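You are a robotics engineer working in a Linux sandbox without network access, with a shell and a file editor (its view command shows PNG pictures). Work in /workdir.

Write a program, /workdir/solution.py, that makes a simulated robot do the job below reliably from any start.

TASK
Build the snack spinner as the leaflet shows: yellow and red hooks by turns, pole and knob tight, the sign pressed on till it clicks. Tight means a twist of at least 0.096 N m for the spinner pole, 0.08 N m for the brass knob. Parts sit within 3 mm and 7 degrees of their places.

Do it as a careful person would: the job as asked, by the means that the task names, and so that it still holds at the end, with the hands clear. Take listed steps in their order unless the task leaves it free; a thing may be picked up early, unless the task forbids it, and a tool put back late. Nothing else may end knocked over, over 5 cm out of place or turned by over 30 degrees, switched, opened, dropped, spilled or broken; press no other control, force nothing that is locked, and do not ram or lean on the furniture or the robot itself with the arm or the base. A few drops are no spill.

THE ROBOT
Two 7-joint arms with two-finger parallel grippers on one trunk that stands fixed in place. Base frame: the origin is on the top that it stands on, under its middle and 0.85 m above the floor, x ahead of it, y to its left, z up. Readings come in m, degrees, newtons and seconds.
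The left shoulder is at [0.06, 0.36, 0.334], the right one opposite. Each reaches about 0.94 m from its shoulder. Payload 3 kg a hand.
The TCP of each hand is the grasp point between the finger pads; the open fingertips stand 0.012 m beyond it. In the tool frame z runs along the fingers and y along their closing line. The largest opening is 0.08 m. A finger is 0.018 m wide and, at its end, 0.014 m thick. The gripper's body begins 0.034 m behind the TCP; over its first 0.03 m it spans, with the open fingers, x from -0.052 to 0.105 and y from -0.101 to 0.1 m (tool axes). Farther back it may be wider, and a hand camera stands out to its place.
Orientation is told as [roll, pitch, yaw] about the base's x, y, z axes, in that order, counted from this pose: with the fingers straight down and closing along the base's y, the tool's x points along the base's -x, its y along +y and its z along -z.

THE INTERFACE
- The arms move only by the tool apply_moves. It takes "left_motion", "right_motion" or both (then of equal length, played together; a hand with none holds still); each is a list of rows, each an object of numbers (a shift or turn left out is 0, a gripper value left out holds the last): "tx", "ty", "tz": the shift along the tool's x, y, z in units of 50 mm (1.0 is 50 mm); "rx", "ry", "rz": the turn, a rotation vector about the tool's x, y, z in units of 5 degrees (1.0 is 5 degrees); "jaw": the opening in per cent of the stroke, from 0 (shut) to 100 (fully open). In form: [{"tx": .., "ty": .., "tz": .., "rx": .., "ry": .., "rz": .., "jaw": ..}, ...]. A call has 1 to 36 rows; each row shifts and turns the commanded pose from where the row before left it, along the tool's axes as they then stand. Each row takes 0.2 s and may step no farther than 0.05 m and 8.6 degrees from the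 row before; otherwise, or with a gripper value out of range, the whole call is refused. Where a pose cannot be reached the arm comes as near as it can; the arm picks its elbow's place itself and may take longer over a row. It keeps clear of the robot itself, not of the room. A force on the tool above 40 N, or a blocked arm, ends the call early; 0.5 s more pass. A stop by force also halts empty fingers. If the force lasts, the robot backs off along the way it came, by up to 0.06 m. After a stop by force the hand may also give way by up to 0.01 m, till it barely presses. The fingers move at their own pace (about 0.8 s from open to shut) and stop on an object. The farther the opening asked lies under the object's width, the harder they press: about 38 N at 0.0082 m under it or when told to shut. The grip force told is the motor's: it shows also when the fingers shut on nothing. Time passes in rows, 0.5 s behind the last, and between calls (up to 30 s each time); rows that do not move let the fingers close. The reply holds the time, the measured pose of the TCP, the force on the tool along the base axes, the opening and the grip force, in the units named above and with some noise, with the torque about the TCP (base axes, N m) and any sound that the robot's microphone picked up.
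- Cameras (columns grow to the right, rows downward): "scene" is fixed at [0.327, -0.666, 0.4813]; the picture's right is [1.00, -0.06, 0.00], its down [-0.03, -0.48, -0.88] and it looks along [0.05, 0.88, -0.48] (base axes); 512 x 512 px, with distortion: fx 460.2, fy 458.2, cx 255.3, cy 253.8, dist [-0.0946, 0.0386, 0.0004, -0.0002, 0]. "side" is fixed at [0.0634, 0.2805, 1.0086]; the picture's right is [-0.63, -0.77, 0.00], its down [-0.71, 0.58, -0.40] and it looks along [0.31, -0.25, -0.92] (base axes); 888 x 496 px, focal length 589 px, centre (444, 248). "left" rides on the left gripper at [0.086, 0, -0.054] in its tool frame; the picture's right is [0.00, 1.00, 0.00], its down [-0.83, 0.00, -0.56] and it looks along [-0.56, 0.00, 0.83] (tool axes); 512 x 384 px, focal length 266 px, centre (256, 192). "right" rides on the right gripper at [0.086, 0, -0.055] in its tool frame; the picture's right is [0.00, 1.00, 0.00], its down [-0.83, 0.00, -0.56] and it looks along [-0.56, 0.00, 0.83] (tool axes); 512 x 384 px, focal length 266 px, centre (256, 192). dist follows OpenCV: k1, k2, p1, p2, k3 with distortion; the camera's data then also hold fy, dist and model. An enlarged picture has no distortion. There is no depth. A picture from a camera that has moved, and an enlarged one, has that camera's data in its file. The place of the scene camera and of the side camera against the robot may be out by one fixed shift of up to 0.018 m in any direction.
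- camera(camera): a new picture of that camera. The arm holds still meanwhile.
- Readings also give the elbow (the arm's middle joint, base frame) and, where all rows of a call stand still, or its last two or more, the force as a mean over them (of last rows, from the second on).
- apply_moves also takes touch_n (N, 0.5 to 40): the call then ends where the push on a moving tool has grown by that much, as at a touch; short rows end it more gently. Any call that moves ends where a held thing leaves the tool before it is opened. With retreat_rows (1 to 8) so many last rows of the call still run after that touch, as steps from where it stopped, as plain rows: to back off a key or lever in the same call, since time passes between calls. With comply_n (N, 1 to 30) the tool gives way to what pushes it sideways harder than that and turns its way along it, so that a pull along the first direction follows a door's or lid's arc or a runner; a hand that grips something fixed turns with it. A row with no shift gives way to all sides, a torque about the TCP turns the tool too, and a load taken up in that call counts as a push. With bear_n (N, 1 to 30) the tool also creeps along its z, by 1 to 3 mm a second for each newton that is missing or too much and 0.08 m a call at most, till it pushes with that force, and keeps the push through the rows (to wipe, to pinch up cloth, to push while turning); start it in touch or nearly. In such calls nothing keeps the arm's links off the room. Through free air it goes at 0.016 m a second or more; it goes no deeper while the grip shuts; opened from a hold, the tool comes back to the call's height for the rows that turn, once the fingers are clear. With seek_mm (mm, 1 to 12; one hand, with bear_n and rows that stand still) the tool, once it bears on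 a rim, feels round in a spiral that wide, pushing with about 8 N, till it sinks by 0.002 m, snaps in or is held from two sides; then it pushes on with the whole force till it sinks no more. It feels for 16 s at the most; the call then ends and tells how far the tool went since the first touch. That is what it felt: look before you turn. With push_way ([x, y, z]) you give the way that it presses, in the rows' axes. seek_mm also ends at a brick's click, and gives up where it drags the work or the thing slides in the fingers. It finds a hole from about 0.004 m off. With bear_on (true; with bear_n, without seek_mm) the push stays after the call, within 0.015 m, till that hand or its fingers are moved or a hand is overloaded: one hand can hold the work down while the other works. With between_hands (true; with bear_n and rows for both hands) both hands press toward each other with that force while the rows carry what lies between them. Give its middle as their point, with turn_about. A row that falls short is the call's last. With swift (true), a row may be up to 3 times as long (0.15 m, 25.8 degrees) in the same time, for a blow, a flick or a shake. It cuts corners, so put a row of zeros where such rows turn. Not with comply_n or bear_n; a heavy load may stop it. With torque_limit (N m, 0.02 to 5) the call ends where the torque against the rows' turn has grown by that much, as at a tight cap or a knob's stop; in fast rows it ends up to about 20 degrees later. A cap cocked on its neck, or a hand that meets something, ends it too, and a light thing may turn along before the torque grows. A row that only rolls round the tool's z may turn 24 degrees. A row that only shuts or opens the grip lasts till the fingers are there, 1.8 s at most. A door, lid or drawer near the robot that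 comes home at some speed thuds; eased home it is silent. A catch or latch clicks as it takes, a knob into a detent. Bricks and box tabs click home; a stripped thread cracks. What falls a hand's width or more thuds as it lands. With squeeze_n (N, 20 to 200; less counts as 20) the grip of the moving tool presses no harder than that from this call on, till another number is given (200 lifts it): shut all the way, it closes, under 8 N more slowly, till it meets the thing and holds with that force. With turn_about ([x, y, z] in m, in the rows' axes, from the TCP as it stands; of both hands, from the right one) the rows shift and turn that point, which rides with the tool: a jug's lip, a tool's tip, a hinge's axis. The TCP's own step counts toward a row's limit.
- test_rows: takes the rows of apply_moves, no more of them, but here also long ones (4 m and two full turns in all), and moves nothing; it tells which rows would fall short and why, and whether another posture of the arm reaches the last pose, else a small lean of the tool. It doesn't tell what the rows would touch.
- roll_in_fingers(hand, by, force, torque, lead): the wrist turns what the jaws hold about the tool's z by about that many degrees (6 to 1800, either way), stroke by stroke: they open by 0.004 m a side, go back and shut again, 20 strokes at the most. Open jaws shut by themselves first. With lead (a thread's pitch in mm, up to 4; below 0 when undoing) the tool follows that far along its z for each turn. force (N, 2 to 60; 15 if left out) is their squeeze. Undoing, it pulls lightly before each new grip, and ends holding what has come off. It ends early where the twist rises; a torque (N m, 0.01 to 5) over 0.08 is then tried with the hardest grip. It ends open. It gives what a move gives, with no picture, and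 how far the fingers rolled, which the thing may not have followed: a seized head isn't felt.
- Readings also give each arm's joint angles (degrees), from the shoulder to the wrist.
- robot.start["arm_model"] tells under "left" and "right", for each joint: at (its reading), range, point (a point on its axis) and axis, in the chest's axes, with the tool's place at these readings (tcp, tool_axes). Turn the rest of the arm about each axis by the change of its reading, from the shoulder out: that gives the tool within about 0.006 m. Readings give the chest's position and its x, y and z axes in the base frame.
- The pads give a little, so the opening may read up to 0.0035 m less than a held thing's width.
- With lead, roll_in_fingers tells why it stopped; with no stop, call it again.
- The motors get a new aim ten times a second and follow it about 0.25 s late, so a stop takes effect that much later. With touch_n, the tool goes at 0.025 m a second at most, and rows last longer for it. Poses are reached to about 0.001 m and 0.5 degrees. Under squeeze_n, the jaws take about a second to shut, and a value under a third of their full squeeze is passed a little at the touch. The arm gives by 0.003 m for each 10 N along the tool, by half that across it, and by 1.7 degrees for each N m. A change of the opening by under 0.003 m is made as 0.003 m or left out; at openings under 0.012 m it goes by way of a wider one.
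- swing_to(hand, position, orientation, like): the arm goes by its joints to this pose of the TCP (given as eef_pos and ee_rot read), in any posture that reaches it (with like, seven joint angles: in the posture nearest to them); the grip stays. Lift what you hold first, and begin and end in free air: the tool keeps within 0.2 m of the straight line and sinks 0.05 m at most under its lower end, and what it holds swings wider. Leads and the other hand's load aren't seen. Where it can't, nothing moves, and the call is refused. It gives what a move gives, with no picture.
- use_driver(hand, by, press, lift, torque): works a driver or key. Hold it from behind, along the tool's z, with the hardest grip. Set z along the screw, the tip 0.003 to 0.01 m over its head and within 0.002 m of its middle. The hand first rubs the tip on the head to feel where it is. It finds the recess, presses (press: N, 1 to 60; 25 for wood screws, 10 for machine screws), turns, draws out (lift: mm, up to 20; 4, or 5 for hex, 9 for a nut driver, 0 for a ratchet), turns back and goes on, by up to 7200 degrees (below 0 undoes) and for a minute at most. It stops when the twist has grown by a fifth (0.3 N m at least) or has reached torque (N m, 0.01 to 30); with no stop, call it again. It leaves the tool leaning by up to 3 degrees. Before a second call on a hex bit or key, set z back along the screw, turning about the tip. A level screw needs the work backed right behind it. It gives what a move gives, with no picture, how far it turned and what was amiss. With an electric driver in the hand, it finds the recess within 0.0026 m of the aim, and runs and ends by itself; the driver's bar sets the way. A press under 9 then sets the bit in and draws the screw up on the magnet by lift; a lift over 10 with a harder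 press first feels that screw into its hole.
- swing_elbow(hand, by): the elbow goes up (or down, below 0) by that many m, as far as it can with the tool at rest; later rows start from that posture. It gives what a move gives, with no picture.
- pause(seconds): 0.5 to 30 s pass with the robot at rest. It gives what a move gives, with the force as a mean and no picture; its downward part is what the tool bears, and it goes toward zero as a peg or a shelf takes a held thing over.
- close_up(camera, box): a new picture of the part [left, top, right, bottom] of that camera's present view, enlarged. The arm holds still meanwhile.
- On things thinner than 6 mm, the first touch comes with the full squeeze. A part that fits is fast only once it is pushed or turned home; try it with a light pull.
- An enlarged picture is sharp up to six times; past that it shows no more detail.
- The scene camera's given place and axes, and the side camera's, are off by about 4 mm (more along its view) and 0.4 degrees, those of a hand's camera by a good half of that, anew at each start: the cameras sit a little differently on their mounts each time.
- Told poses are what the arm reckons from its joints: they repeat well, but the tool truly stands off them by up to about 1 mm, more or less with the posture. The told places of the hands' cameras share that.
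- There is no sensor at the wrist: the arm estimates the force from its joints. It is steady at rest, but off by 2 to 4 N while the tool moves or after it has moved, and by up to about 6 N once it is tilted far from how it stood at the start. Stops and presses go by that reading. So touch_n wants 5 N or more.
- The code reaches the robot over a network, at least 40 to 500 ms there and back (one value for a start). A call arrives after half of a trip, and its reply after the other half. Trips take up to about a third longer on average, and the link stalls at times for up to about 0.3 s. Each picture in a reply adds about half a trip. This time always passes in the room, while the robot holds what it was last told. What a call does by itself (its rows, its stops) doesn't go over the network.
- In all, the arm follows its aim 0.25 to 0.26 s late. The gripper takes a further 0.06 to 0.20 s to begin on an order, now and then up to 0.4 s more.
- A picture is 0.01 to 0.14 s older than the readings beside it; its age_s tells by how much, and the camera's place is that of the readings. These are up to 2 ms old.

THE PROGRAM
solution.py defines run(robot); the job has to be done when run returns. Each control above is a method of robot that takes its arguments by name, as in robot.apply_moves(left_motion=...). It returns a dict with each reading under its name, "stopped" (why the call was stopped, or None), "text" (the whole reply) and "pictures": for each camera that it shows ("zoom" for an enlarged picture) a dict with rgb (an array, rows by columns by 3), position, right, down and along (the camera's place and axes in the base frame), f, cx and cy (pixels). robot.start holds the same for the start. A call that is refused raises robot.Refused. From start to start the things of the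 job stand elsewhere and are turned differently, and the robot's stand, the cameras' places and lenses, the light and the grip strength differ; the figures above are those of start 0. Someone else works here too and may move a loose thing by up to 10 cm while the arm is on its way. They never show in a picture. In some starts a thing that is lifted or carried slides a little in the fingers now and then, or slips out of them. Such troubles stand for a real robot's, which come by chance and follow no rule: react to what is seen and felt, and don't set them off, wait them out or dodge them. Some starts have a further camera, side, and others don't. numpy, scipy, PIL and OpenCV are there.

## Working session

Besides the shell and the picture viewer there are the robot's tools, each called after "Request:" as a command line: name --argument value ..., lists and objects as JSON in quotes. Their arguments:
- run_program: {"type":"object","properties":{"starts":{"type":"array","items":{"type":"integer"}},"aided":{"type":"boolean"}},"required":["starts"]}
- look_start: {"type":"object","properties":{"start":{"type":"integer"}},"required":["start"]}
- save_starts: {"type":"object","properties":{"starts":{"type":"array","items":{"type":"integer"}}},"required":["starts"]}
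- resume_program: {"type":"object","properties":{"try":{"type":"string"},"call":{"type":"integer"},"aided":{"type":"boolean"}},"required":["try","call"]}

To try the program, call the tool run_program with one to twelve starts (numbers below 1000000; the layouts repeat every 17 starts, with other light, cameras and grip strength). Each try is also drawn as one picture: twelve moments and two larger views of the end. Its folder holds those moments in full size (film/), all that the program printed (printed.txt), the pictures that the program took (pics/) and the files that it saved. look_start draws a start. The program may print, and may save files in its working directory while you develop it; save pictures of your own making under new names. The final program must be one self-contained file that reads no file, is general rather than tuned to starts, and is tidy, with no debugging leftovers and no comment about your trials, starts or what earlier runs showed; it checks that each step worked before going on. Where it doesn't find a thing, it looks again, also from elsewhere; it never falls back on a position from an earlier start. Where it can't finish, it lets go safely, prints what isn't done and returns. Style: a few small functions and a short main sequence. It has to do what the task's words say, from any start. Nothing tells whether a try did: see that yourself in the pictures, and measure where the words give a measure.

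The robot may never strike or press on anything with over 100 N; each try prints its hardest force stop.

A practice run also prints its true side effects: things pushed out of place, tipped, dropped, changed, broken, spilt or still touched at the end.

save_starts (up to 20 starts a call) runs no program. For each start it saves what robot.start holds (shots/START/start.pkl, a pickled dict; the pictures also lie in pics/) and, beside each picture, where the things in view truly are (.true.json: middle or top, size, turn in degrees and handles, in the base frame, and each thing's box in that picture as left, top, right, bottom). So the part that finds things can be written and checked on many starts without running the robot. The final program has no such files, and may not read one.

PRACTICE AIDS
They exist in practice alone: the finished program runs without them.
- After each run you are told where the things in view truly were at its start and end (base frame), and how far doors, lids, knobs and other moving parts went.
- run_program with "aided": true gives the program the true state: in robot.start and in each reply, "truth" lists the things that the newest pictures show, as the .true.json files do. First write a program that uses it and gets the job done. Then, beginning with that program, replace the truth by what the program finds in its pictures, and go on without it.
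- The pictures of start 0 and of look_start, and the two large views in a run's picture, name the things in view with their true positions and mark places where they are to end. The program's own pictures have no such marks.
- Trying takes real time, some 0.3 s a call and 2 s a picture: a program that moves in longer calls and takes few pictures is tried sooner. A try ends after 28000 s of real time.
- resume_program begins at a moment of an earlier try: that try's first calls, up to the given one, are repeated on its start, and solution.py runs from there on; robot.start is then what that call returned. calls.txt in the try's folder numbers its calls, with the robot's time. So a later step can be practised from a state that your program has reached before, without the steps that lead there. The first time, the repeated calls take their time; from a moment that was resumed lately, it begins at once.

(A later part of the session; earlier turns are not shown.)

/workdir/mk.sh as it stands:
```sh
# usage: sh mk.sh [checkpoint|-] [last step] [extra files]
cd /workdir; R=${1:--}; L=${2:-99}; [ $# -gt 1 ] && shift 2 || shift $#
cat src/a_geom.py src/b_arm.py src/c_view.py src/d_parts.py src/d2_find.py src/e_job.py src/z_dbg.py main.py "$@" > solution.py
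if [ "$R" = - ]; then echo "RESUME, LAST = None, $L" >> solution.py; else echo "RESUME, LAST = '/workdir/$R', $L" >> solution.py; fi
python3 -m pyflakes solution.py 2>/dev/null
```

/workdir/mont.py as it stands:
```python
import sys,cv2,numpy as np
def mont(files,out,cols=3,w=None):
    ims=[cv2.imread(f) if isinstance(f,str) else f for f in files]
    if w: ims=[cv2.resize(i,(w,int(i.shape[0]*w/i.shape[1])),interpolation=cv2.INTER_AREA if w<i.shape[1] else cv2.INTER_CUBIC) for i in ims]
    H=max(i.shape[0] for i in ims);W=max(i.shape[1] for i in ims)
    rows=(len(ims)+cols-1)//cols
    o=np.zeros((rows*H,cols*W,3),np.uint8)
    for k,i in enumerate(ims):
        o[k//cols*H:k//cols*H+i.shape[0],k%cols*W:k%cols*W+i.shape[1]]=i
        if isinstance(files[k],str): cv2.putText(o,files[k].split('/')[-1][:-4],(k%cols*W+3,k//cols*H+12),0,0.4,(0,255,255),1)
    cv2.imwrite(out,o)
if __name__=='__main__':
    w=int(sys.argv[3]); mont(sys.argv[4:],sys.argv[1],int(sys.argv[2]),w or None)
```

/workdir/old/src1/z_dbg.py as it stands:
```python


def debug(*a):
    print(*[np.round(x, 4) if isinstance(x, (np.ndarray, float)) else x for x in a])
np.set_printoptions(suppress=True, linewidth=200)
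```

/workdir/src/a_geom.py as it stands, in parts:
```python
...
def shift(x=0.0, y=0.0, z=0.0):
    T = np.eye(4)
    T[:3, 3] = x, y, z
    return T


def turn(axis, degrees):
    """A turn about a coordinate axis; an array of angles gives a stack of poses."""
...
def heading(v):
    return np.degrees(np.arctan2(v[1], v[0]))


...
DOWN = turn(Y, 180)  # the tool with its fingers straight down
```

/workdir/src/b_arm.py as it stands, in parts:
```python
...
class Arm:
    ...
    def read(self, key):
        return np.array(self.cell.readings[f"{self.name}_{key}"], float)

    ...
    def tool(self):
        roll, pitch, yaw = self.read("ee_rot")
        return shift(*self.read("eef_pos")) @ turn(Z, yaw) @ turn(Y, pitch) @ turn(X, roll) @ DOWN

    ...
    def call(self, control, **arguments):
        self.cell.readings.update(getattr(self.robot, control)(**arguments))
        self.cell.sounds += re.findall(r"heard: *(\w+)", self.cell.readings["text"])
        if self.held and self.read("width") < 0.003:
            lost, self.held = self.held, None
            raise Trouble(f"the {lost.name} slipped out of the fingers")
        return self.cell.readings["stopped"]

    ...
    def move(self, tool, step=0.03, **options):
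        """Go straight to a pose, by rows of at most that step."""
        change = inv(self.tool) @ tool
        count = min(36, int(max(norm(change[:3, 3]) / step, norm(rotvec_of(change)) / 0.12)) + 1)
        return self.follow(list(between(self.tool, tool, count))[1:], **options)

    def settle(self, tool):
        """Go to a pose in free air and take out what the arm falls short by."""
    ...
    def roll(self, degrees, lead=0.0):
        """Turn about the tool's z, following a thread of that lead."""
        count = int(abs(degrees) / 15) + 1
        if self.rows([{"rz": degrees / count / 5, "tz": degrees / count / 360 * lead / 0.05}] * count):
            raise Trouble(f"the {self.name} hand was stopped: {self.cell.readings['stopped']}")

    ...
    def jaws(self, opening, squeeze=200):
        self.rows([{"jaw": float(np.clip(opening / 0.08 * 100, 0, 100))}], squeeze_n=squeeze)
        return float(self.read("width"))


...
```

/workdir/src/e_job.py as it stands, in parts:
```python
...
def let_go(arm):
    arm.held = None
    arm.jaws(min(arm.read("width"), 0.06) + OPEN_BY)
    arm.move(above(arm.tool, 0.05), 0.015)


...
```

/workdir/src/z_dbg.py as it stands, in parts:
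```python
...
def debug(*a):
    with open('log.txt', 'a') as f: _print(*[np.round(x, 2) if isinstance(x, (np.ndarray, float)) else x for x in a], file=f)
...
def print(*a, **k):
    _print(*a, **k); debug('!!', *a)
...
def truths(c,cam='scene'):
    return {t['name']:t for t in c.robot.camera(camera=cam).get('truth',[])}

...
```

```bash
cd /workdir && ls runs/054_start63 runs/054_start66 && cat runs/054_start66/log.txt | cut -c1-220 | tail -60
```

```text
runs/054_start63:
calls.txt
ck0.pkl
ck1.pkl
ck2.pkl
ck3.pkl
film.png
k000.jpg
k001.jpg
k002.jpg
k003.jpg
k004.jpg
k005.jpg
k006.jpg
k007.jpg
k008.jpg
k009.jpg
k010.jpg
k011.jpg
k012.jpg
k013.jpg
k014.jpg
k015.jpg
k016.jpg
k017.jpg
k018.jpg
k019.jpg
k020.jpg
k021.jpg
k022.jpg
k023.jpg
k024.jpg
k025.jpg
k026.jpg
k027.jpg
k028.jpg
k029.jpg
k030.jpg
k031.jpg
k032.jpg
k033.jpg
k034.jpg
k035.jpg
k036.jpg
k037.jpg
k038.jpg
k039.jpg
k040.jpg
k041.jpg
k042.jpg
k043.jpg
k044.jpg
k045.jpg
k046.jpg
k047.jpg
k048.jpg
k049.jpg
k050.jpg
k051.jpg
k052.jpg
k053.jpg
k054.jpg
k055.jpg
k056.jpg
k057.jpg
k058.jpg
k059.jpg
k060.jpg
k061.jpg
k062.jpg
k063.jpg
k064.jpg
k065.jpg
k066.jpg
k067.jpg
k068.jpg
k069.jpg
k070.jpg
k071.jpg
k072.jpg
k073.jpg
k074.jpg
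k075.jpg
k076.jpg
k077.jpg
k078.jpg
k079.jpg
k080.jpg
k081.jpg
k082.jpg
k083.jpg
k084.jpg
k085.jpg
log.txt
printed.txt
solution.py

runs/054_start66:
calls.txt
ck0.pkl
ck1.pkl
ck2.pkl
ck3.pkl
ck4.pkl
ck5.pkl
ck6.pkl
film.png
k000.jpg
k001.jpg
k002.jpg
k003.jpg
k004.jpg
k005.jpg
k006.jpg
k007.jpg
k008.jpg
k009.jpg
k010.jpg
k011.jpg
k012.jpg
k013.jpg
k014.jpg
k015.jpg
k016.jpg
k017.jpg
k018.jpg
k019.jpg
k020.jpg
k021.jpg
k022.jpg
k023.jpg
k024.jpg
k025.jpg
k026.jpg
k027.jpg
k028.jpg
k029.jpg
k030.jpg
k031.jpg
k032.jpg
k033.jpg
k034.jpg
k035.jpg
k036.jpg
k037.jpg
k038.jpg
k039.jpg
k040.jpg
k041.jpg
k042.jpg
k043.jpg
k044.jpg
k045.jpg
k046.jpg
k047.jpg
k048.jpg
k049.jpg
k050.jpg
k051.jpg
k052.jpg
k053.jpg
k054.jpg
k055.jpg
k056.jpg
k057.jpg
k058.jpg
k059.jpg
k060.jpg
k061.jpg
k062.jpg
k063.jpg
k064.jpg
k065.jpg
k066.jpg
k067.jpg
k068.jpg
k069.jpg
k070.jpg
k071.jpg
k072.jpg
k073.jpg
k074.jpg
k075.jpg
k076.jpg
k077.jpg
k078.jpg
k079.jpg
k080.jpg
k081.jpg
k082.jpg
k083.jpg
k084.jpg
k085.jpg
k086.jpg
k087.jpg
k088.jpg
k089.jpg
k090.jpg
k091.jpg
k092.jpg
k093.jpg
k094.jpg
k095.jpg
k096.jpg
k097.jpg
k098.jpg
k099.jpg
k100.jpg
k101.jpg
k102.jpg
k103.jpg
k104.jpg
k105.jpg
k106.jpg
k107.jpg
k108.jpg
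k109.jpg
k110.jpg
k111.jpg
k112.jpg
k113.jpg
k114.jpg
k115.jpg
k116.jpg
k117.jpg
k118.jpg
k119.jpg
k120.jpg
k121.jpg
k122.jpg
k123.jpg
k124.jpg
k125.jpg
k126.jpg
k127.jpg
k128.jpg
k129.jpg
k130.jpg
k131.jpg
k132.jpg
k133.jpg
k134.jpg
k135.jpg
k136.jpg
k137.jpg
k138.jpg
k139.jpg
k140.jpg
k141.jpg
k142.jpg
k143.jpg
k144.jpg
k145.jpg
k146.jpg
k147.jpg
k148.jpg
k149.jpg
k150.jpg
k151.jpg
k152.jpg
k153.jpg
k154.jpg
k155.jpg
k156.jpg
k157.jpg
k158.jpg
k159.jpg
k160.jpg
k161.jpg
k162.jpg
k163.jpg
k164.jpg
k165.jpg
k166.jpg
k167.jpg
k168.jpg
k169.jpg
k170.jpg
k171.jpg
k172.jpg
k173.jpg
k174.jpg
k175.jpg
k176.jpg
k177.jpg
log.txt
printed.txt
solution.py
  look yellow hook [0.04 0.26 0.06 0.48 0.1  0.1  0.2  0.24 0.01 0.03 0.13 0.06]
  look red hook [0.27 0.27 0.11 0.1 ]
  look yellow hook [0.32 0.54 0.04 0.02 0.13 0.33 0.13 0.06]
  look red hook [0.51 0.25]
  look yellow hook [0.07 0.02 0.33]
  look red hook [0.06 0.04 0.01]
  look yellow hook [0.47 0.39 0.08 0.06 0.07 0.12 0.09 0.02 0.13 0.21 0.07 0.14 0.1 ]
  look red hook [0.07 0.12 0.14 0.51 0.18 0.13]
  look yellow hook [0.25 0.23 0.02]
  look red hook []
  look yellow hook [0.3  0.17 0.   0.03 0.04 0.   0.21 0.1 ]
  look red hook [0.44 0.15 0.12]
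!! yellow hook: not found: yellow hook, red hook
  look sign [0.74] [ 427. -150.   36.    1.]
  look yellow hook [0.46 0.41 0.22 0.14 0.05 0.03 0.07 0.04 0.12 0.08] [384. 199.  24.   1.] [393. 241.  23.   2.]
  look red hook [0.15 0.1  0.16 0.33 0.13 0.18 0.24 0.31]
  look yellow hook [0.51 0.6  0.09 0.03 0.09 0.18 0.08 0.1  0.03]
  look red hook [0.15 0.59 0.57 0.13 0.08 0.09] [419. 323.  22.   1.] [409. 285.  24.   1.]
  look yellow hook [0.13 0.05 0.41 0.44 0.13 0.12 0.11 0.26 0.06 0.01 0.03 0.11] [378. 216.  22.   1.]
  look red hook [0.37 0.25 0.09 0.13]
  look red hook [0.22 0.25]
  look red hook [0.06 0.09]
  look red hook [0.07 0.14 0.13 0.14 0.52 0.42 0.13]
  look red hook []
  look red hook [0.27 0.26]
!! yellow hook: not found: red hook
  look sign [0.73] [ 427. -150.   37.    1.]
  look yellow hook [0.46 0.41 0.22 0.05 0.04 0.14 0.13 0.06 0.07 0.03 0.08] [384. 199.  26.   4.] [393. 240.  23.   1.]
  look red hook [0.17 0.15 0.48 0.12 0.48 0.14 0.23] [404. 279.  22.   0.] [414. 317.  20.   1.]
  look yellow hook [0.54 0.3  0.03 0.12 0.22 0.08 0.08 0.17 0.17 0.09]
  look red hook [0.14 0.58 0.54 0.13 0.09 0.1  0.13 0.12]
  look yellow hook [0.48 0.03 0.13 0.4  0.14 0.04 0.2  0.22 0.01 0.15] [377. 214.  22.   2.]
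  look red hook [0.51 0.36 0.11 0.08]
  look red hook [0.41 0.23]
  look red hook [0.06 0.06 0.02]
  look red hook [0.07 0.21 0.13 0.38 0.13 0.25 0.13]
  look red hook []
  look red hook [0.37 0.51 0.07]
!! yellow hook: not found: red hook
  look sign [0.31 0.26 0.15]
  look sign [0.05]
  look sign [0.58] [ 429. -151.   38.    1.]
  look yellow hook [0.29 0.44 0.12 0.05 0.1  0.08 0.13 0.05 0.04 0.02] [394. 240.  23.   2.]
  look red hook [0.12 0.1  0.16 0.3  0.5  0.25] [404. 279.  23.   0.]
  look yellow hook [0.5  0.61 0.12 0.09 0.1  0.13 0.04 0.1  0.1  0.03] [390. 208.  25.   1.]
  look red hook [0.63 0.14 0.47 0.11 0.21] [419. 322.  22.   2.]
  look yellow hook [0.05 0.2  0.47 0.33 0.02 0.1  0.1  0.25 0.02 0.03]
  look red hook [0.46 0.26 0.1  0.06 0.09]
  look yellow hook [0.29 0.48 0.05 0.02 0.32 0.05 0.1 ]
  look red hook [0.37 0.25]
  look yellow hook [0.07 0.08 0.29 0.08 0.1 ]
  look red hook [0.06 0.1 ]
  look yellow hook [0.35 0.13 0.48 0.04 0.08 0.11 0.07 0.09 0.08 0.14 0.01 0.09 0.13 0.1 ]
  look red hook [0.1  0.16 0.21 0.17 0.51 0.13]
  look yellow hook [0.24 0.24 0.04]
  look red hook []
  look yellow hook [0.3  0.2  0.   0.01 0.03 0.09 0.22 0.01]
  look red hook [0.3  0.51 0.12]
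!! yellow hook: not found: yellow hook, red hook
!! FAILED gave up at the yellow hook
```

```bash
cd /workdir && cat runs/054_start63/log.txt | cut -c1-220 | tail -50
```

```text
  held hub 0.81 0.81/0.81 [0.12 0.33 0.05] [0.1 0.1 0.1]
  locate spinner [0.59] [367.99  92.63   0.1 ] [-0.07  0.    0.17] [-0.2  0.1  0. ]
    0.2,-0.1,35.6(1) 0.0,0.4,31.2(1) 0.0,0.4,23.2(1) -0.1,0.5,14.8(1) 0.0,0.7,5.8(1) 0.3,0.5,-0.1(1) 0.3,0.6,-0.2(4) 0.5,0.8,-0.3(8)
  down t=388 [367.8  93.  195.8] F [-0.1  0.8  5.1] w 58.0 g 36.3 | None | 
  locate spinner [0.67] [368.04  92.43   0.39] [ 0.05 -0.2   0.29] [-0. -0.  0.]
  locate hub [0.79] [368.45  92.63 180.29] [ 0.28 -0.8  -0.1 ] [0.2 0.2 0.1]
== checkpoint 3 call 304 t 389.9
grip brass knob left 7.3 tilt 15.16 [ 56.  39.  12. 100.   1.  55. -65.] t 406.6
  locate brass knob [0.48] [ 275.36 -221.48   24.14] [-0.62  2.55  1.77] [-0.9  2.3  0. ]
  locate brass knob [0.43] [ 275.15 -221.8    23.53] [ 1.26  0.06 -0.82] [ 0.1 -0.1  0. ]
  shut t=415 [ 286.7 -212.3   32.4] F [-1.8  0.1  1.8] w 25.1 g 35.9 | None | 
  at [ 53.  24.  13. 116. -49. 122. -25.] [-0.   -0.   45.99] [-72.44 -19.41  15.99] t 422.1
  held brass knob 0.36 0.36/0.45 [ 0.06 -0.07  0.05] [0.  0.8 0. ]
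  locate spinner [0.56] [368.63  92.11   1.14] [ 0.59 -0.31  0.75] [ 0.   0.  -0.3]
  held brass knob 0.43 0.26/0.43 [-1.37  0.06 -0.24] [-0.   3.1  0.5]
  locate spinner [0.55] [368.68  92.22   1.13] [ 0.05  0.11 -0.01] [0.  0.  0.4]
    0.2,0.1,6.3(1) 0.0,0.2,1.9(-1) -0.3,0.5,0.5(11) -0.3,0.5,0.5(4) -0.3,0.5,0.5(11)
  down t=445 [365.6  84.8 225.4] F [-0.7 -2.1  3.8] w 25.0 g 36.3 | None | 
grip brass knob right 0.52 tilt 0.0 [ 50.   3.   6. 123.  -0.  54. -49.] t 460.4
  locate brass knob [0.44] [368.59  93.35 210.63] [0.82 0.02 0.01] [ 0. -0. -0.]
  locate brass knob [0.44] [368.39  93.61 210.61] [ 0.12  0.31 -0.03] [0.1 0.  0. ]
!! brass knob: the brass knob does not get tight
grip brass knob right 0.39 tilt 0.0 [ 51.   3.   5. 123.  -0.  54. -49.] t 814.8
  locate brass knob [0.33] [369.69  90.56 210.6 ] [-2.   -2.63 -0.  ] [-0. -0.  0.]
  locate brass knob [0.3] [369.64  90.36 210.46] [-0.2  -0.06 -0.14] [0. 0. 0.]
!! brass knob: the right hand was stopped: stopped in row 9 (right hand): the held thing left the tool; the commanded pose is now the measured one
grip brass knob right 0.58 tilt 0.0 [ 44.   3.  12. 123.  -1.  54. -49.] t 876.0
  locate brass knob [0.24] [363.36  84.75 210.48] [-7.99  2.63  0.02] [-0.  0. -0.]
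!! brass knob: the brass knob is not where it was
  look sign [0.73] [ 433. -186.   37.    1.]
  look brass knob [0. 0. 0. 0. 0. 0. 0.]
  look brass knob [0.05 0.03 0.14 0.06 0.13 0.16 0.05 0.03 0.03 0.03 0.06 0.01]
  look brass knob [0.07 0.07 0.14 0.09 0.   0.1  0.1  0.03 0.12 0.  ]
  look brass knob [0.08 0.05 0.14 0.   0.   0.12 0.08 0.16]
  look brass knob [0.16 0.15 0.07 0.02]
  look brass knob [0.]
  look brass knob [0.06 0.04 0.12 0.06 0.29 0.   0.   0.06 0.17 0.05 0.08 0.07 0.02]
  look brass knob [0.   0.03 0.   0.   0.   0.  ]
!! brass knob: not found: brass knob
  look sign [0.71] [ 433. -186.   37.    1.]
  look brass knob [0.   0.   0.   0.01 0.01 0.   0.  ]
  look brass knob [0.06 0.01 0.15 0.12 0.06 0.05 0.04 0.14 0.04 0.15 0.02 0.02 0.04 0.15]
  look brass knob [0.06 0.08 0.08 0.07 0.02 0.07 0.12 0.07 0.   0.26]
  look brass knob [0.05 0.06 0.17 0.04 0.09 0.   0.   0.06]
  look brass knob [0.21 0.18 0.02 0.18]
  look brass knob [0. 0.]
  look brass knob [0.07 0.06 0.05 0.12 0.17 0.3  0.05 0.   0.06 0.   0.08 0.04]
  look brass knob [0.   0.03 0.   0.02 0.   0.  ]
!! brass knob: not found: brass knob
!! FAILED gave up at the brass knob
```

```bash
cd /workdir && grep -n -A32 "checkpoint 4" runs/054_start66/log.txt | cut -c1-220; tail -5 runs/054_start66/printed.txt; echo; sed -n '325,345p;470,520p' runs/054_start63/calls.txt | cut -c1-200
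```

```text
83:== checkpoint 4 call 612 t 866.5
84-slide [99.    6.89  6.61  6.1 ]
85-grip yellow hook left 1.82 tilt 0.0 [ -3.   3.  -1. 163.   0.  14. -97.] t 883.0
86-  locate yellow hook [0.48] [419.06 408.1   20.99] [-2.51  1.43 -0.01] [-0.  -0.1  0.4]
87-  locate yellow hook [0.49] [419.22 407.92  21.02] [0.19 0.17 0.01] [ 0.   0.  -0.2]
88-  guided t=895 [456.  390.2  36.4] F [-2.3 -0.3 -1.2] w 12.5 g 1.0 | None | 
89-== checkpoint 5 call 630 t 897.5
90-  look yellow hook [0.37 0.59 0.1  0.03 0.44 0.09 0.04 0.2  0.02] [452. 355.  22.   0.] [326. 370.  22.   0.] [287. 375.  22.   1.]
91-  look red hook [0.15 0.1  0.16 0.16 0.11 0.57 0.54 0.54] [485. 350.  21.   0.] [365. 366.  22.   0.] [405. 361.  21.   0.]
92-== checkpoint 6 call 651 t 902.9
93-hub [3.37 4.4  4.73 4.35 3.87 2.96 2.63 2.53 2.54 2.52 2.61 2.92] [0, 1, 2, 3, 4, 5] 0
94-grip yellow hook left 3.37 tilt 15.0 [ 12.   7. -15. 155. -37.  22. -57.] t 958.4
95-  locate yellow hook [0.56] [453.34 408.05  20.86] [-2.58  1.97 -0.14] [0.  0.2 0. ]
96-  locate yellow hook [0.55] [453.47 407.99  20.94] [ 0.16  0.13 -0.2 ] [-0.  -0.  -0.1]
97-  shut t=968 [454.5 389.7  37.2] F [2.3 1.9 0.6] w 6.8 g 36.0 | None | 
98-!! yellow hook: the yellow hook slipped out of the fingers
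99-  look sign [0.73] [ 427. -150.   36.    1.]
100-  look yellow hook [0.3  0.46 0.13 0.05 0.05 0.11 0.05 0.07 0.04 0.07] [394. 241.  23.   2.]
101-  look red hook [0.16 0.12 0.33 0.15 0.1  0.48 0.13] [402. 280.  26.   2.]
102-  look yellow hook [0.51 0.13 0.47 0.1  0.04 0.11 0.09 0.09 0.08] [390. 207.  26.   1.]
103-  look red hook [0.41 0.61 0.16] [419. 323.  22.   1.]
104-  look yellow hook [0.04 0.26 0.06 0.48 0.1  0.1  0.2  0.24 0.01 0.03 0.13 0.06]
105-  look red hook [0.27 0.27 0.11 0.1 ]
106-  look yellow hook [0.32 0.54 0.04 0.02 0.13 0.33 0.13 0.06]
107-  look red hook [0.51 0.25]
108-  look yellow hook [0.07 0.02 0.33]
109-  look red hook [0.06 0.04 0.01]
110-  look yellow hook [0.47 0.39 0.08 0.06 0.07 0.12 0.09 0.02 0.13 0.21 0.07 0.14 0.1 ]
111-  look red hook [0.07 0.12 0.14 0.51 0.18 0.13]
112-  look yellow hook [0.25 0.23 0.02]
113-  look red hook []
114-  look yellow hook [0.3  0.17 0.   0.03 0.04 0.   0.21 0.1 ]
115-  look red hook [0.44 0.15 0.12]
yellow hook: not found: yellow hook, red hook
yellow hook: not found: red hook
yellow hook: not found: red hook
yellow hook: not found: yellow hook, red hook
FAILED gave up at the yellow hook

325 422.3 s close_up
326 424.4 s apply_moves
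327 424.5 s close_up
328 425.8 s apply_moves
329 425.9 s close_up
330 429.3 s apply_moves
331 429.4 s close_up
332 429.5 s close_up
333 429.6 s close_up
334 431.8 s apply_moves
335 431.9 s close_up
336 436.5 s apply_moves
337 437.3 s apply_moves
338 438.1 s apply_moves
339 438.9 s apply_moves
340 439.6 s apply_moves
341 440.5 s apply_moves
342 441.3 s apply_moves
343 442.1 s apply_moves
344 443.1 s apply_moves
345 443.9 s apply_moves
470 613.7 s apply_moves
471 616.1 s apply_moves
472 616.9 s apply_moves
473 617.7 s apply_moves
474 618.5 s apply_moves
475 619.3 s apply_moves
476 620.7 s apply_moves
477 623.9 s apply_moves
478 625.6 s apply_moves
479 628.1 s apply_moves
480 628.9 s apply_moves
481 629.7 s apply_moves
482 630.5 s apply_moves
483 631.3 s apply_moves
484 632.5 s apply_moves
485 635.7 s apply_moves
486 637.5 s apply_moves
487 639.9 s apply_moves
488 640.6 s apply_moves
489 642.0 s apply_moves
490 645.3 s apply_moves
491 647.1 s apply_moves
492 649.5 s apply_moves
493 650.3 s apply_moves
494 651.1 s apply_moves
495 651.9 s apply_moves
496 652.7 s apply_moves
497 654.1 s apply_moves
498 656.5 s apply_moves
499 658.0 s apply_moves
500 660.4 s apply_moves
501 661.2 s apply_moves
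502 662.0 s apply_moves
503 662.8 s apply_moves
504 663.6 s apply_moves
505 665.3 s apply_moves
506 667.7 s apply_moves
507 668.7 s apply_moves
508 671.3 s apply_moves
509 672.1 s apply_moves
510 672.9 s apply_moves
511 673.7 s apply_moves
512 674.5 s apply_moves
513 675.7 s apply_moves
514 678.1 s apply_moves
515 679.1 s apply_moves
516 681.5 s apply_moves
517 682.3 s apply_moves
518 683.1 s apply_moves
519 683.9 s apply_moves
520 684.7 s apply_moves
```

View /workdir/runs/054_start66/film.png

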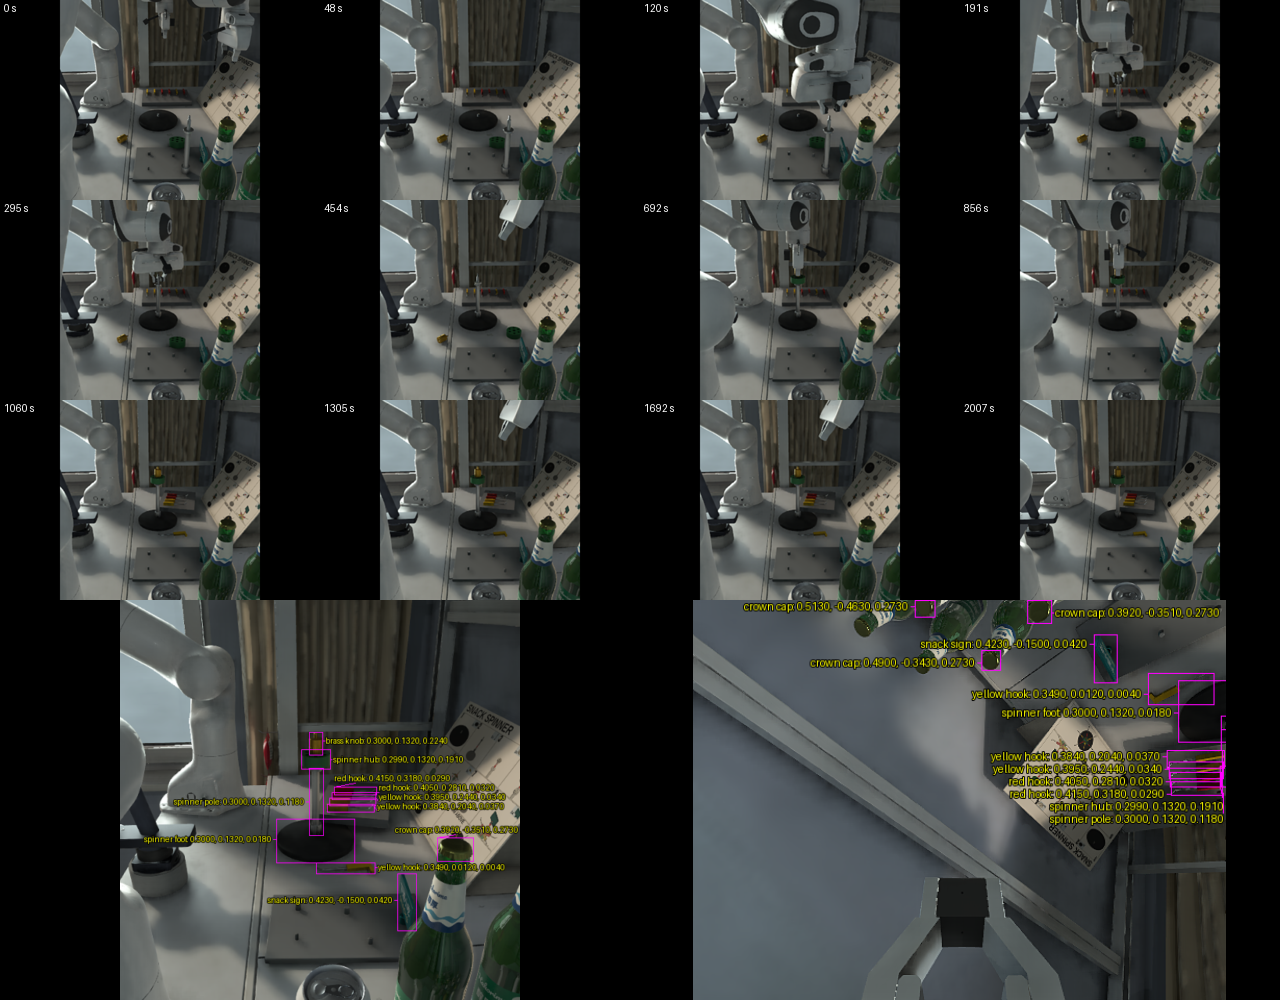

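```bash
cd /workdir && sed -n '612,680p' runs/054_start66/calls.txt | tr '\n' ';' | cut -c1-2500; echo; grep -n "k0[0-9][0-9]" runs/054_start66/log.txt | head -2; python3 - <<'E'
import cv2,glob
# find which k files are hook ones
E
python3 mont.py /tmp/m.png 4 400 $(ls runs/054_start66/k0{52,53,54,55,56,57,58,59,60,61,62,63,64,65,66,67,68,69,70,71}.jpg)
```

```text
612 866.8 s close_up;613 874.2 s swing_to;614 875.6 s swing_to;615 877.2 s swing_to;616 878.4 s apply_moves;617 879.7 s swing_to;618 881.3 s swing_to;619 883.0 s swing_to;620 883.1 s close_up;621 884.8 s apply_moves;622 885.6 s apply_moves;623 886.5 s apply_moves;624 887.3 s apply_moves;625 887.5 s close_up;626 891.4 s apply_moves;627 892.4 s apply_moves;628 895.0 s apply_moves;629 896.1 s apply_moves;630 897.5 s apply_moves;631 898.8 s apply_moves;632 900.9 s swing_to;633 902.9 s swing_to;634 903.1 s camera;635 909.0 s close_up;636 911.2 s close_up;637 913.3 s close_up;638 915.4 s close_up;639 917.0 s close_up;640 919.3 s close_up;641 921.4 s close_up;642 923.3 s close_up;643 925.6 s close_up;644 932.0 s close_up;645 934.3 s close_up;646 936.6 s close_up;647 938.9 s close_up;648 941.2 s close_up;649 943.5 s close_up;650 945.9 s close_up;651 948.5 s close_up;652 954.8 s apply_moves;653 956.7 s swing_to;654 958.4 s swing_to;655 958.6 s close_up;656 960.1 s apply_moves;657 961.0 s apply_moves;658 961.8 s apply_moves;659 962.7 s apply_moves;660 962.8 s close_up;661 966.7 s apply_moves;662 967.9 s apply_moves;663 969.6 s apply_moves;664 970.9 s apply_moves;665 972.8 s swing_to;666 974.8 s swing_to;667 975.8 s apply_moves;668 977.2 s apply_moves;669 979.7 s swing_to;670 984.4 s apply_moves;671 986.6 s apply_moves;672 989.2 s swing_to;673 989.4 s camera;674 990.6 s close_up;675 994.3 s swing_to;676 995.9 s swing_to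;677 997.3 s swing_to;678 998.4 s apply_moves;679 1000.2 s swing_to;680 1000.4 s camera;
```

View /tmp/m.png

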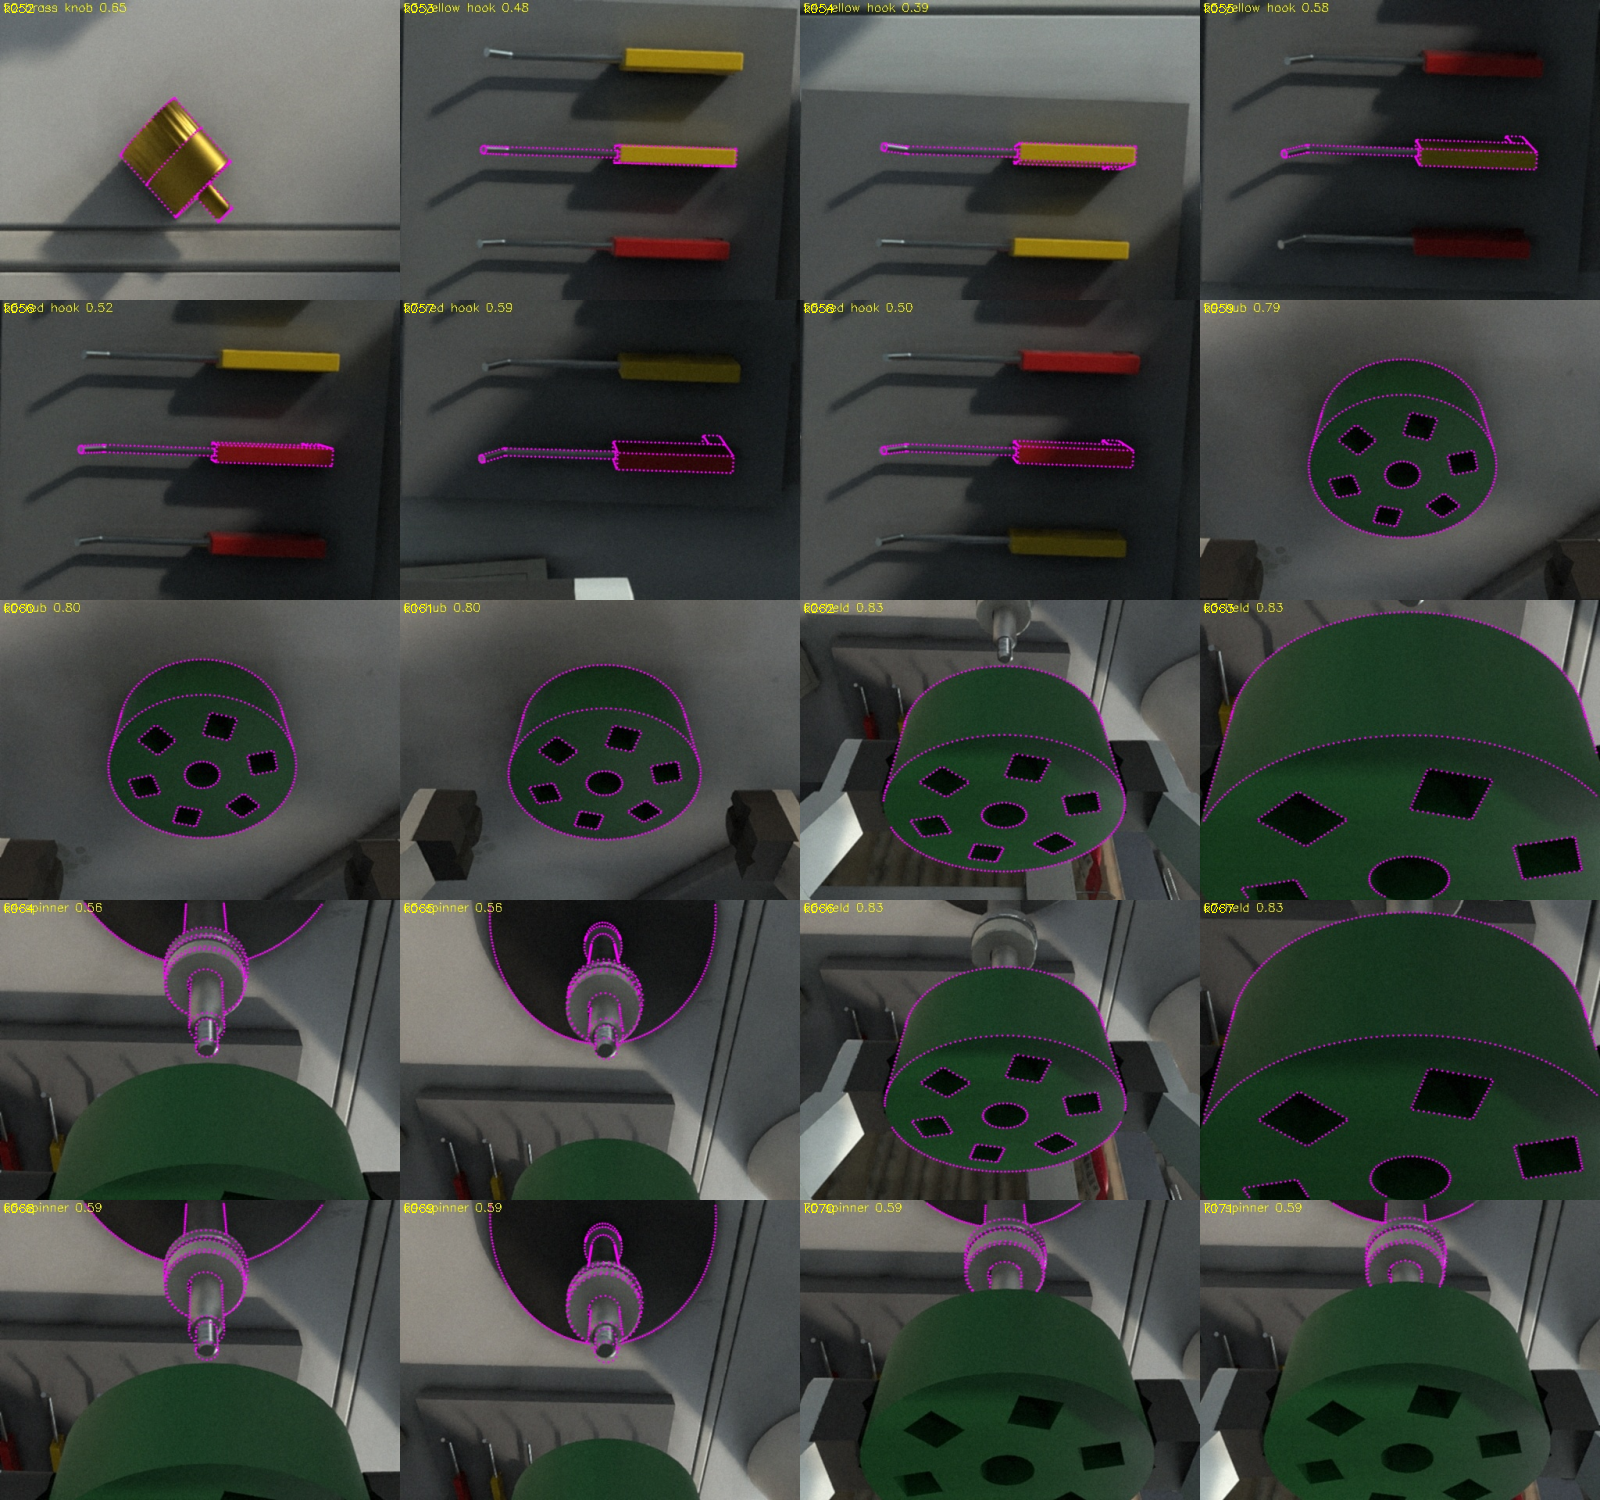

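```bash
cd /workdir && cat > solution.py <<'E'
import cv2, numpy as np
def run(robot):
    s = robot.start
    print({k: s[k] for k in s if k.startswith('left_')})
    r = robot.pause(seconds=1); print(r['text'])
    for cam in ('left', 'scene'):
        r = robot.camera(camera=cam)
        cv2.imwrite('my_%s.png' % cam, r['pictures'][cam]['rgb'][:, :, ::-1])
    for t in r.get('truth', []): print(t['name'], t.get('centre'), t.get('yaw'))
    r = robot.close_up(camera='scene', box=[180, 180, 380, 330]); cv2.imwrite('my_zoom.png', r['pictures']['zoom']['rgb'][:, :, ::-1])
E
```

```text
(no output)
```

Request:
resume_program --try "054_start66" --call 664 --aided true

```text
start 66: the program ran to its end; ended at 980 s after 4 calls; force stops 0; side effects: spinner hook5 is still touched; picture: runs/055_start66/film.png
truly, at the start (base frame, m): spinner foot middle [0.301, 0.13, 0.018], turned -178.0 degrees; bearing ring middle [0.464, -0.165, 0.01], turned -122.0 degrees; spinner hub middle [0.357, -0.055, 0.017], turned -41.0 degrees; yellow hook middle [0.258, 0.363, 0.023], turned -92.0 degrees; yellow hook middle [0.298, 0.361, 0.023], turned -92.0 degrees; red hook middle [0.338, 0.36, 0.023], turned -92.0 degrees; red hook middle [0.378, 0.359, 0.023], turned -92.0 degrees; yellow hook middle [0.418, 0.357, 0.023], turned -92.0 degrees; red hook middle [0.458, 0.356, 0.023], turned -92.0 degrees; spinner pole middle [0.361, -0.192, 0.106], turned -93.0 degrees; brass knob middle [0.163, -0.01, 0.013], turned -44.0 degrees; snack sign middle [0.424, -0.15, 0.042], turned -93.0 degrees; spinner leaflet middle [0.627, 0.13, 0.133], turned -86.0 degrees; right curtain middle [0.176, 0.723, 0.359], slid to 0.6446 (shut 0.0, open 0.806); hook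 board middle [0.358, 0.355, 0.011], turned -92.0 degrees; bean packet middle [0.18, 0.59, 0.06], turned -90.0 degrees
truly, at the end (base frame, m): 
truly, parts that move: right curtain slides from 0 (shut) to 806 (open) mm: 644.6 at the start, 644.6 to 644.6 on the way, 644.6 at the end; ring pull turns from 0 (shut) to 85 (open) degrees: -0 at the start, -0 to -0 on the way, -0 at the end
{'left_eef_pos': [0.4536, 0.3902, 0.0881], 'left_ee_rot': [0.0, 15.2, -89.0], 'left_ft_force': [4.9, -1.0, -2.4], 'left_torque': [0.24, 0.39, -0.24], 'left_width': 0.0068, 'left_grip_force': 35.4, 'left_joint angles': [11.5, 7.1, -15.1, 154.5, -37.7, 22.2, -57.0], 'left_elbow': [0.1802, 0.358, 0.6379]}
time_s: 979.1
left_eef_pos: [0.4539, 0.3902, 0.0879]
left_ee_rot: [0.0, 15.2, -89.0]
left_ft_force: [4.7, -1.2, -2.3]
left_mean force: [4.83, -1.03, -2.34]
left_torque: [0.26, 0.38, -0.25]
left_width: 0.0068
left_grip_force: 36.7
left_joint angles: [11.5, 7.2, -15.1, 154.5, -37.7, 22.2, -57.0]
left_elbow: [0.1799, 0.3568, 0.638]
right_eef_pos: [0.3203, -0.3595, 0.6647]
right_ee_rot: [-22.3, -20.8, 49.1]
right_ft_force: [-0.9, -0.6, 0.9]
right_mean force: [-0.94, -0.62, 0.86]
right_torque: [-0.05, -0.01, 0.13]
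right_width: 0.0479
right_grip_force: 0.1
right_joint angles: [0.9, -60.2, -0.2, 125.2, -0.6, 84.8, -44.4]
right_elbow: [-0.1729, -0.3641, 0.5629]
chest position: [0.0002, 0.0001, 0.3339]
chest axes: [[1.0, 0.0, 0.0], [0.0, 1.0, 0.0], [0.0, 0.0, 1.0]]
```

```bash
cd /workdir && ls runs/055_start66 && python3 mont.py /tmp/m.png 3 512 runs/055_start66/my_left.png runs/055_start66/my_scene.png runs/055_start66/my_zoom.png
```

```text
calls.txt
film
film.png
my_left.png
my_scene.png
my_zoom.png
pics
printed.txt
solution.py
```

View /tmp/m.png

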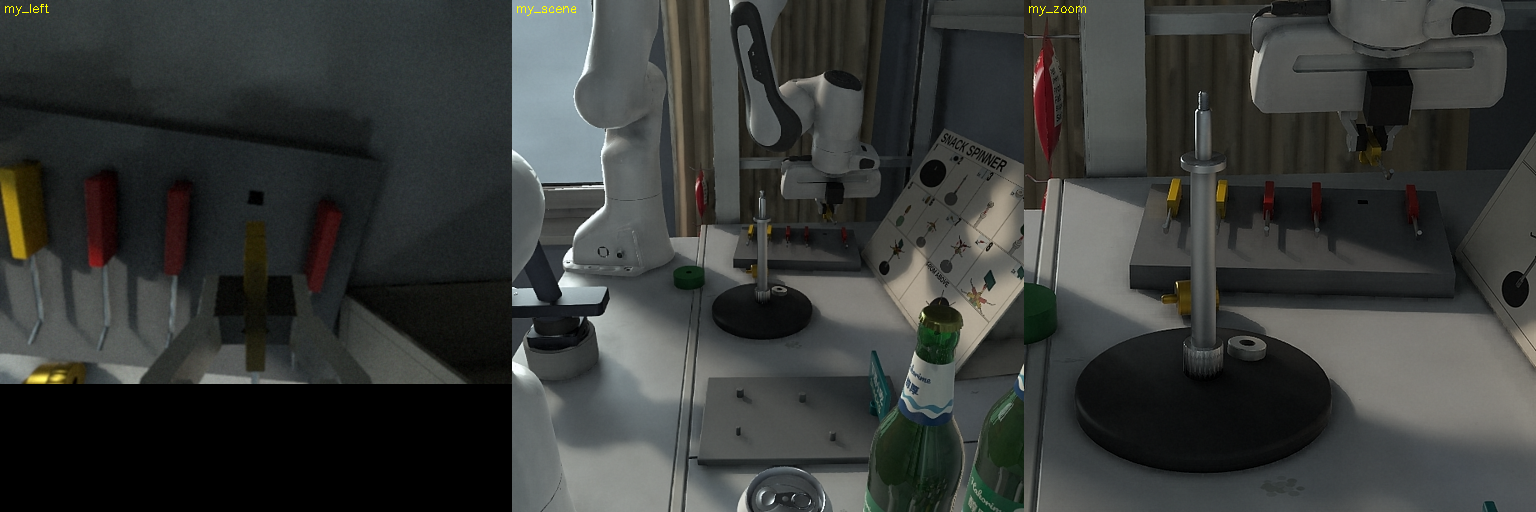

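```bash
cd /workdir && cat x3.py | head -40; cat > x4.py <<'E'


def yaws(cell):
    t = truths(cell)
    return np.array([t[n]['yaw'] if n in t else np.nan for n in ('spinner foot', 'spinner pole', 'brass knob')]), np.array(t['spinner foot']['centre'][:2]) * 1000

def screw(arm, part, hold, lead, strokes, squeeze, twist):
    cell = arm.cell
    start = shift(*(part.pose @ hold)[:3, 3]) @ turn(Z, heading(-arm.tool[:3, X])) @ DOWN
    if part is cell.pole:
        plan = [(60, 0)] * (strokes + 4) + [(60, 10)] * 4 + [(60, 20)] * 4
    else:
        plan = [(20, 0)] * (strokes + 3) + [(20, 10)] * 3 + [(28, 10)] * 3 + [(28, 16)] * 3
    y0, _ = yaws(cell)
    for k, (sq, press) in enumerate(plan):
        arm.settle(start)
        arm.jaws(0, sq)
        f0 = np.r_[arm.read("ft_force"), arm.read("torque")[Z]]
        rows = [{"rz": 120 / 9 / 5, "tz": 120 / 9 / 360 * lead / 0.05}] * 9
        st = arm.rows(rows, **({'bear_n': press} if press else {}))
        f1 = np.r_[arm.read("ft_force"), arm.read("torque")[Z]]; d = (arm.tool - start)[:3, 3] * 1000; g = arm.read('grip_force')
        arm.call('pause', seconds=0.5)
        f1b = arm.read("torque")[Z]
        arm.jaws(part.width + 0.008)
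        f2 = np.r_[arm.read("ft_force"), arm.read("torque")[Z]]
        if k >= strokes - 2:
            y1, c = yaws(cell)
        else: y1, c = y0, np.zeros(2)
        debug(k, sq, press, 'g', g, 'shut', f0[:3].round(1), f0[3], 'load', (f1 - f2)[:3].round(1), 'tw', f1[3] - f2[3], f1b - f2[3], 'abs', f1[3], f2[3], 'd', d.round(1), 'yaw', (y1 - y0 + 180) % 360 - 180, c, st, cell.sounds)
        y0 = y1
        arm.move(shift(z=start[Z, 3] - arm.tool[Z, 3]) @ arm.tool) if press else None
        arm.roll(-120, 0 if press else lead)
    let_go(arm)
E
sh mk.sh - 4 x4.py
```

```text
def yaws(cell):
    t = truths(cell); return [(t[k]["yaw"], round(t[k]["centre"][2], 4)) if k in t else None for k in ("brass knob", "spinner pole", "spinner foot", "spinner hub")]
def stroke(cell, arm, start, width, squeeze, deg, lead, tag):
    arm.settle(start); arm.jaws(0, squeeze); g = arm.read("grip_force"); m0 = arm.read("torque")[Z]
    arm.roll(deg, lead); m1 = arm.read("torque")[Z]
    arm.jaws(width + 0.008); m2 = arm.read("torque")[Z]
    arm.roll(-deg, lead)
    debug(tag, g, np.array([m0, m1, m2, m1 - m2]), yaws(cell), cell.sounds)
def run(robot):
    cell, _ = load_state(robot, RESUME); knob = cell.knob
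    let_go(bring(cell, knob, seats_at(209.5)))
    arm, hold = reach_for(cell, knob, grips(6, [0]), then=STROKE)
    start = shift(*(knob.pose @ hold)[:3, 3]) @ turn(Z, heading(-arm.tool[:3, X])) @ DOWN
    debug(yaws(cell))
    for k in range(21): stroke(cell, arm, start, 0.026, 20, 120, 0.001, "k20")
    for sq in (25, 25, 25, 30, 30, 30, 35, 35, 200, 200, 200, 200): stroke(cell, arm, start, 0.026, sq, 60, 0, "k%d" % sq)
    let_go(arm)
```

Request:
run_program --starts '[63,64]' --aided true

```text
start 63: the program ran to its end; ended at 940 s after 769 calls; force stops 0; side effects: none; picture: runs/056_start63/film.png
truly, at the start (base frame, m): spinner foot middle [0.37, 0.094, 0.018], turned -23.0 degrees; bearing ring middle [0.248, -0.051, 0.004], turned 32.0 degrees; spinner hub middle [0.348, -0.11, 0.021], turned 22.0 degrees; yellow hook middle [0.265, 0.36, 0.023], turned -95.0 degrees; yellow hook middle [0.305, 0.357, 0.023], turned -95.0 degrees; red hook middle [0.344, 0.354, 0.023], turned -95.0 degrees; red hook middle [0.384, 0.35, 0.023], turned -95.0 degrees; yellow hook middle [0.424, 0.347, 0.023], turned -95.0 degrees; red hook middle [0.464, 0.344, 0.023], turned -95.0 degrees; spinner pole middle [0.366, -0.222, 0.106], turned -98.0 degrees; brass knob middle [0.289, -0.207, 0.023], turned 50.0 degrees; snack sign middle [0.431, -0.185, 0.042], turned -98.0 degrees; spinner leaflet middle [0.63, 0.058, 0.133], turned -88.0 degrees; crown cap middle [0.49, -0.343, 0.273], turned -52.0 degrees; hook board middle [0.364, 0.348, 0.011], turned -95.0 degrees; crown cap middle [0.392, -0.351, 0.273], turned -76.0 degrees
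truly, at the end (base frame, m): spinner foot middle [0.372, 0.095, 0.018], turned -61.0 degrees; bearing ring middle [0.372, 0.095, 0.176], turned 16.0 degrees; spinner hub middle [0.372, 0.095, 0.191], turned 14.0 degrees; yellow hook middle [0.265, 0.36, 0.023], turned -95.0 degrees; yellow hook middle [0.305, 0.357, 0.023], turned -95.0 degrees; red hook middle [0.344, 0.354, 0.023], turned -95.0 degrees; red hook middle [0.384, 0.35, 0.023], turned -95.0 degrees; yellow hook middle [0.424, 0.347, 0.023], turned -95.0 degrees; red hook middle [0.464, 0.344, 0.023], turned -95.0 degrees; spinner pole middle [0.372, 0.095, 0.118], turned -134.0 degrees; brass knob middle [0.372, 0.095, 0.224], turned -132.0 degrees; snack sign middle [0.431, -0.185, 0.042], turned -98.0 degrees; crown cap middle [0.392, -0.351, 0.273], turned -76.0 degrees; crown cap middle [0.49, -0.343, 0.273], turned -52.0 degrees; crown cap middle [0.513, -0.463, 0.273], turned -112.0 degrees
truly, parts that move: ring pull turns from 0 (shut) to 85 (open) degrees: -0 at the start, -0 to -0 on the way, -0 at the end
DONE

start 64: the program ran to its end; ended at 1149 s after 760 calls; force stops 0; side effects: none; picture: runs/056_start64/film.png
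truly, at the start (base frame, m): spinner foot middle [0.354, 0.152, 0.018], turned 176.0 degrees; bearing ring middle [0.484, -0.209, 0.004], turned 55.0 degrees; spinner hub middle [0.377, -0.067, 0.021], turned 171.0 degrees; yellow hook middle [0.245, 0.354, 0.023], turned -90.0 degrees; yellow hook middle [0.285, 0.354, 0.023], turned -90.0 degrees; red hook middle [0.325, 0.354, 0.023], turned -90.0 degrees; red hook middle [0.365, 0.354, 0.023], turned -90.0 degrees; yellow hook middle [0.405, 0.354, 0.023], turned -90.0 degrees; red hook middle [0.445, 0.354, 0.023], turned -90.0 degrees; spinner pole middle [0.375, -0.185, 0.106], turned -90.0 degrees; brass knob middle [0.155, -0.126, 0.013], turned -2.0 degrees; snack sign middle [0.435, -0.14, 0.042], turned -90.0 degrees; spinner leaflet middle [0.626, 0.029, 0.133], turned -91.0 degrees; hook board middle [0.345, 0.35, 0.011], turned -90.0 degrees; right curtain middle [0.176, 0.723, 0.359], slid to 0.6446 (shut 0.0, open 0.806); bean packet middle [0.18, 0.59, 0.06], turned -90.0 degrees
truly, at the end (base frame, m): spinner foot middle [0.353, 0.151, 0.018], turned 172.0 degrees; bearing ring middle [0.353, 0.151, 0.176], turned 159.0 degrees; spinner hub middle [0.352, 0.151, 0.191], turned -121.0 degrees; yellow hook middle [0.245, 0.354, 0.023], turned -90.0 degrees; yellow hook middle [0.285, 0.354, 0.023], turned -90.0 degrees; red hook middle [0.325, 0.354, 0.023], turned -90.0 degrees; red hook middle [0.365, 0.354, 0.023], turned -90.0 degrees; yellow hook middle [0.405, 0.354, 0.023], turned -90.0 degrees; red hook middle [0.445, 0.354, 0.023], turned -90.0 degrees; spinner pole middle [0.353, 0.151, 0.118], turned -34.0 degrees; brass knob middle [0.353, 0.151, 0.224], turned 104.0 degrees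; snack sign middle [0.435, -0.14, 0.042], turned -90.0 degrees; crown cap middle [0.392, -0.351, 0.273], turned -76.0 degrees; crown cap middle [0.49, -0.343, 0.273], turned -52.0 degrees; crown cap middle [0.513, -0.463, 0.273], turned -112.0 degrees
truly, parts that move: right curtain slides from 0 (shut) to 806 (open) mm: 644.6 at the start, 644.6 to 644.6 on the way, 644.6 at the end; ring pull turns from 0 (shut) to 85 (open) degrees: -0 at the start, -0 to -0 on the way, -0 at the end
DONE
```

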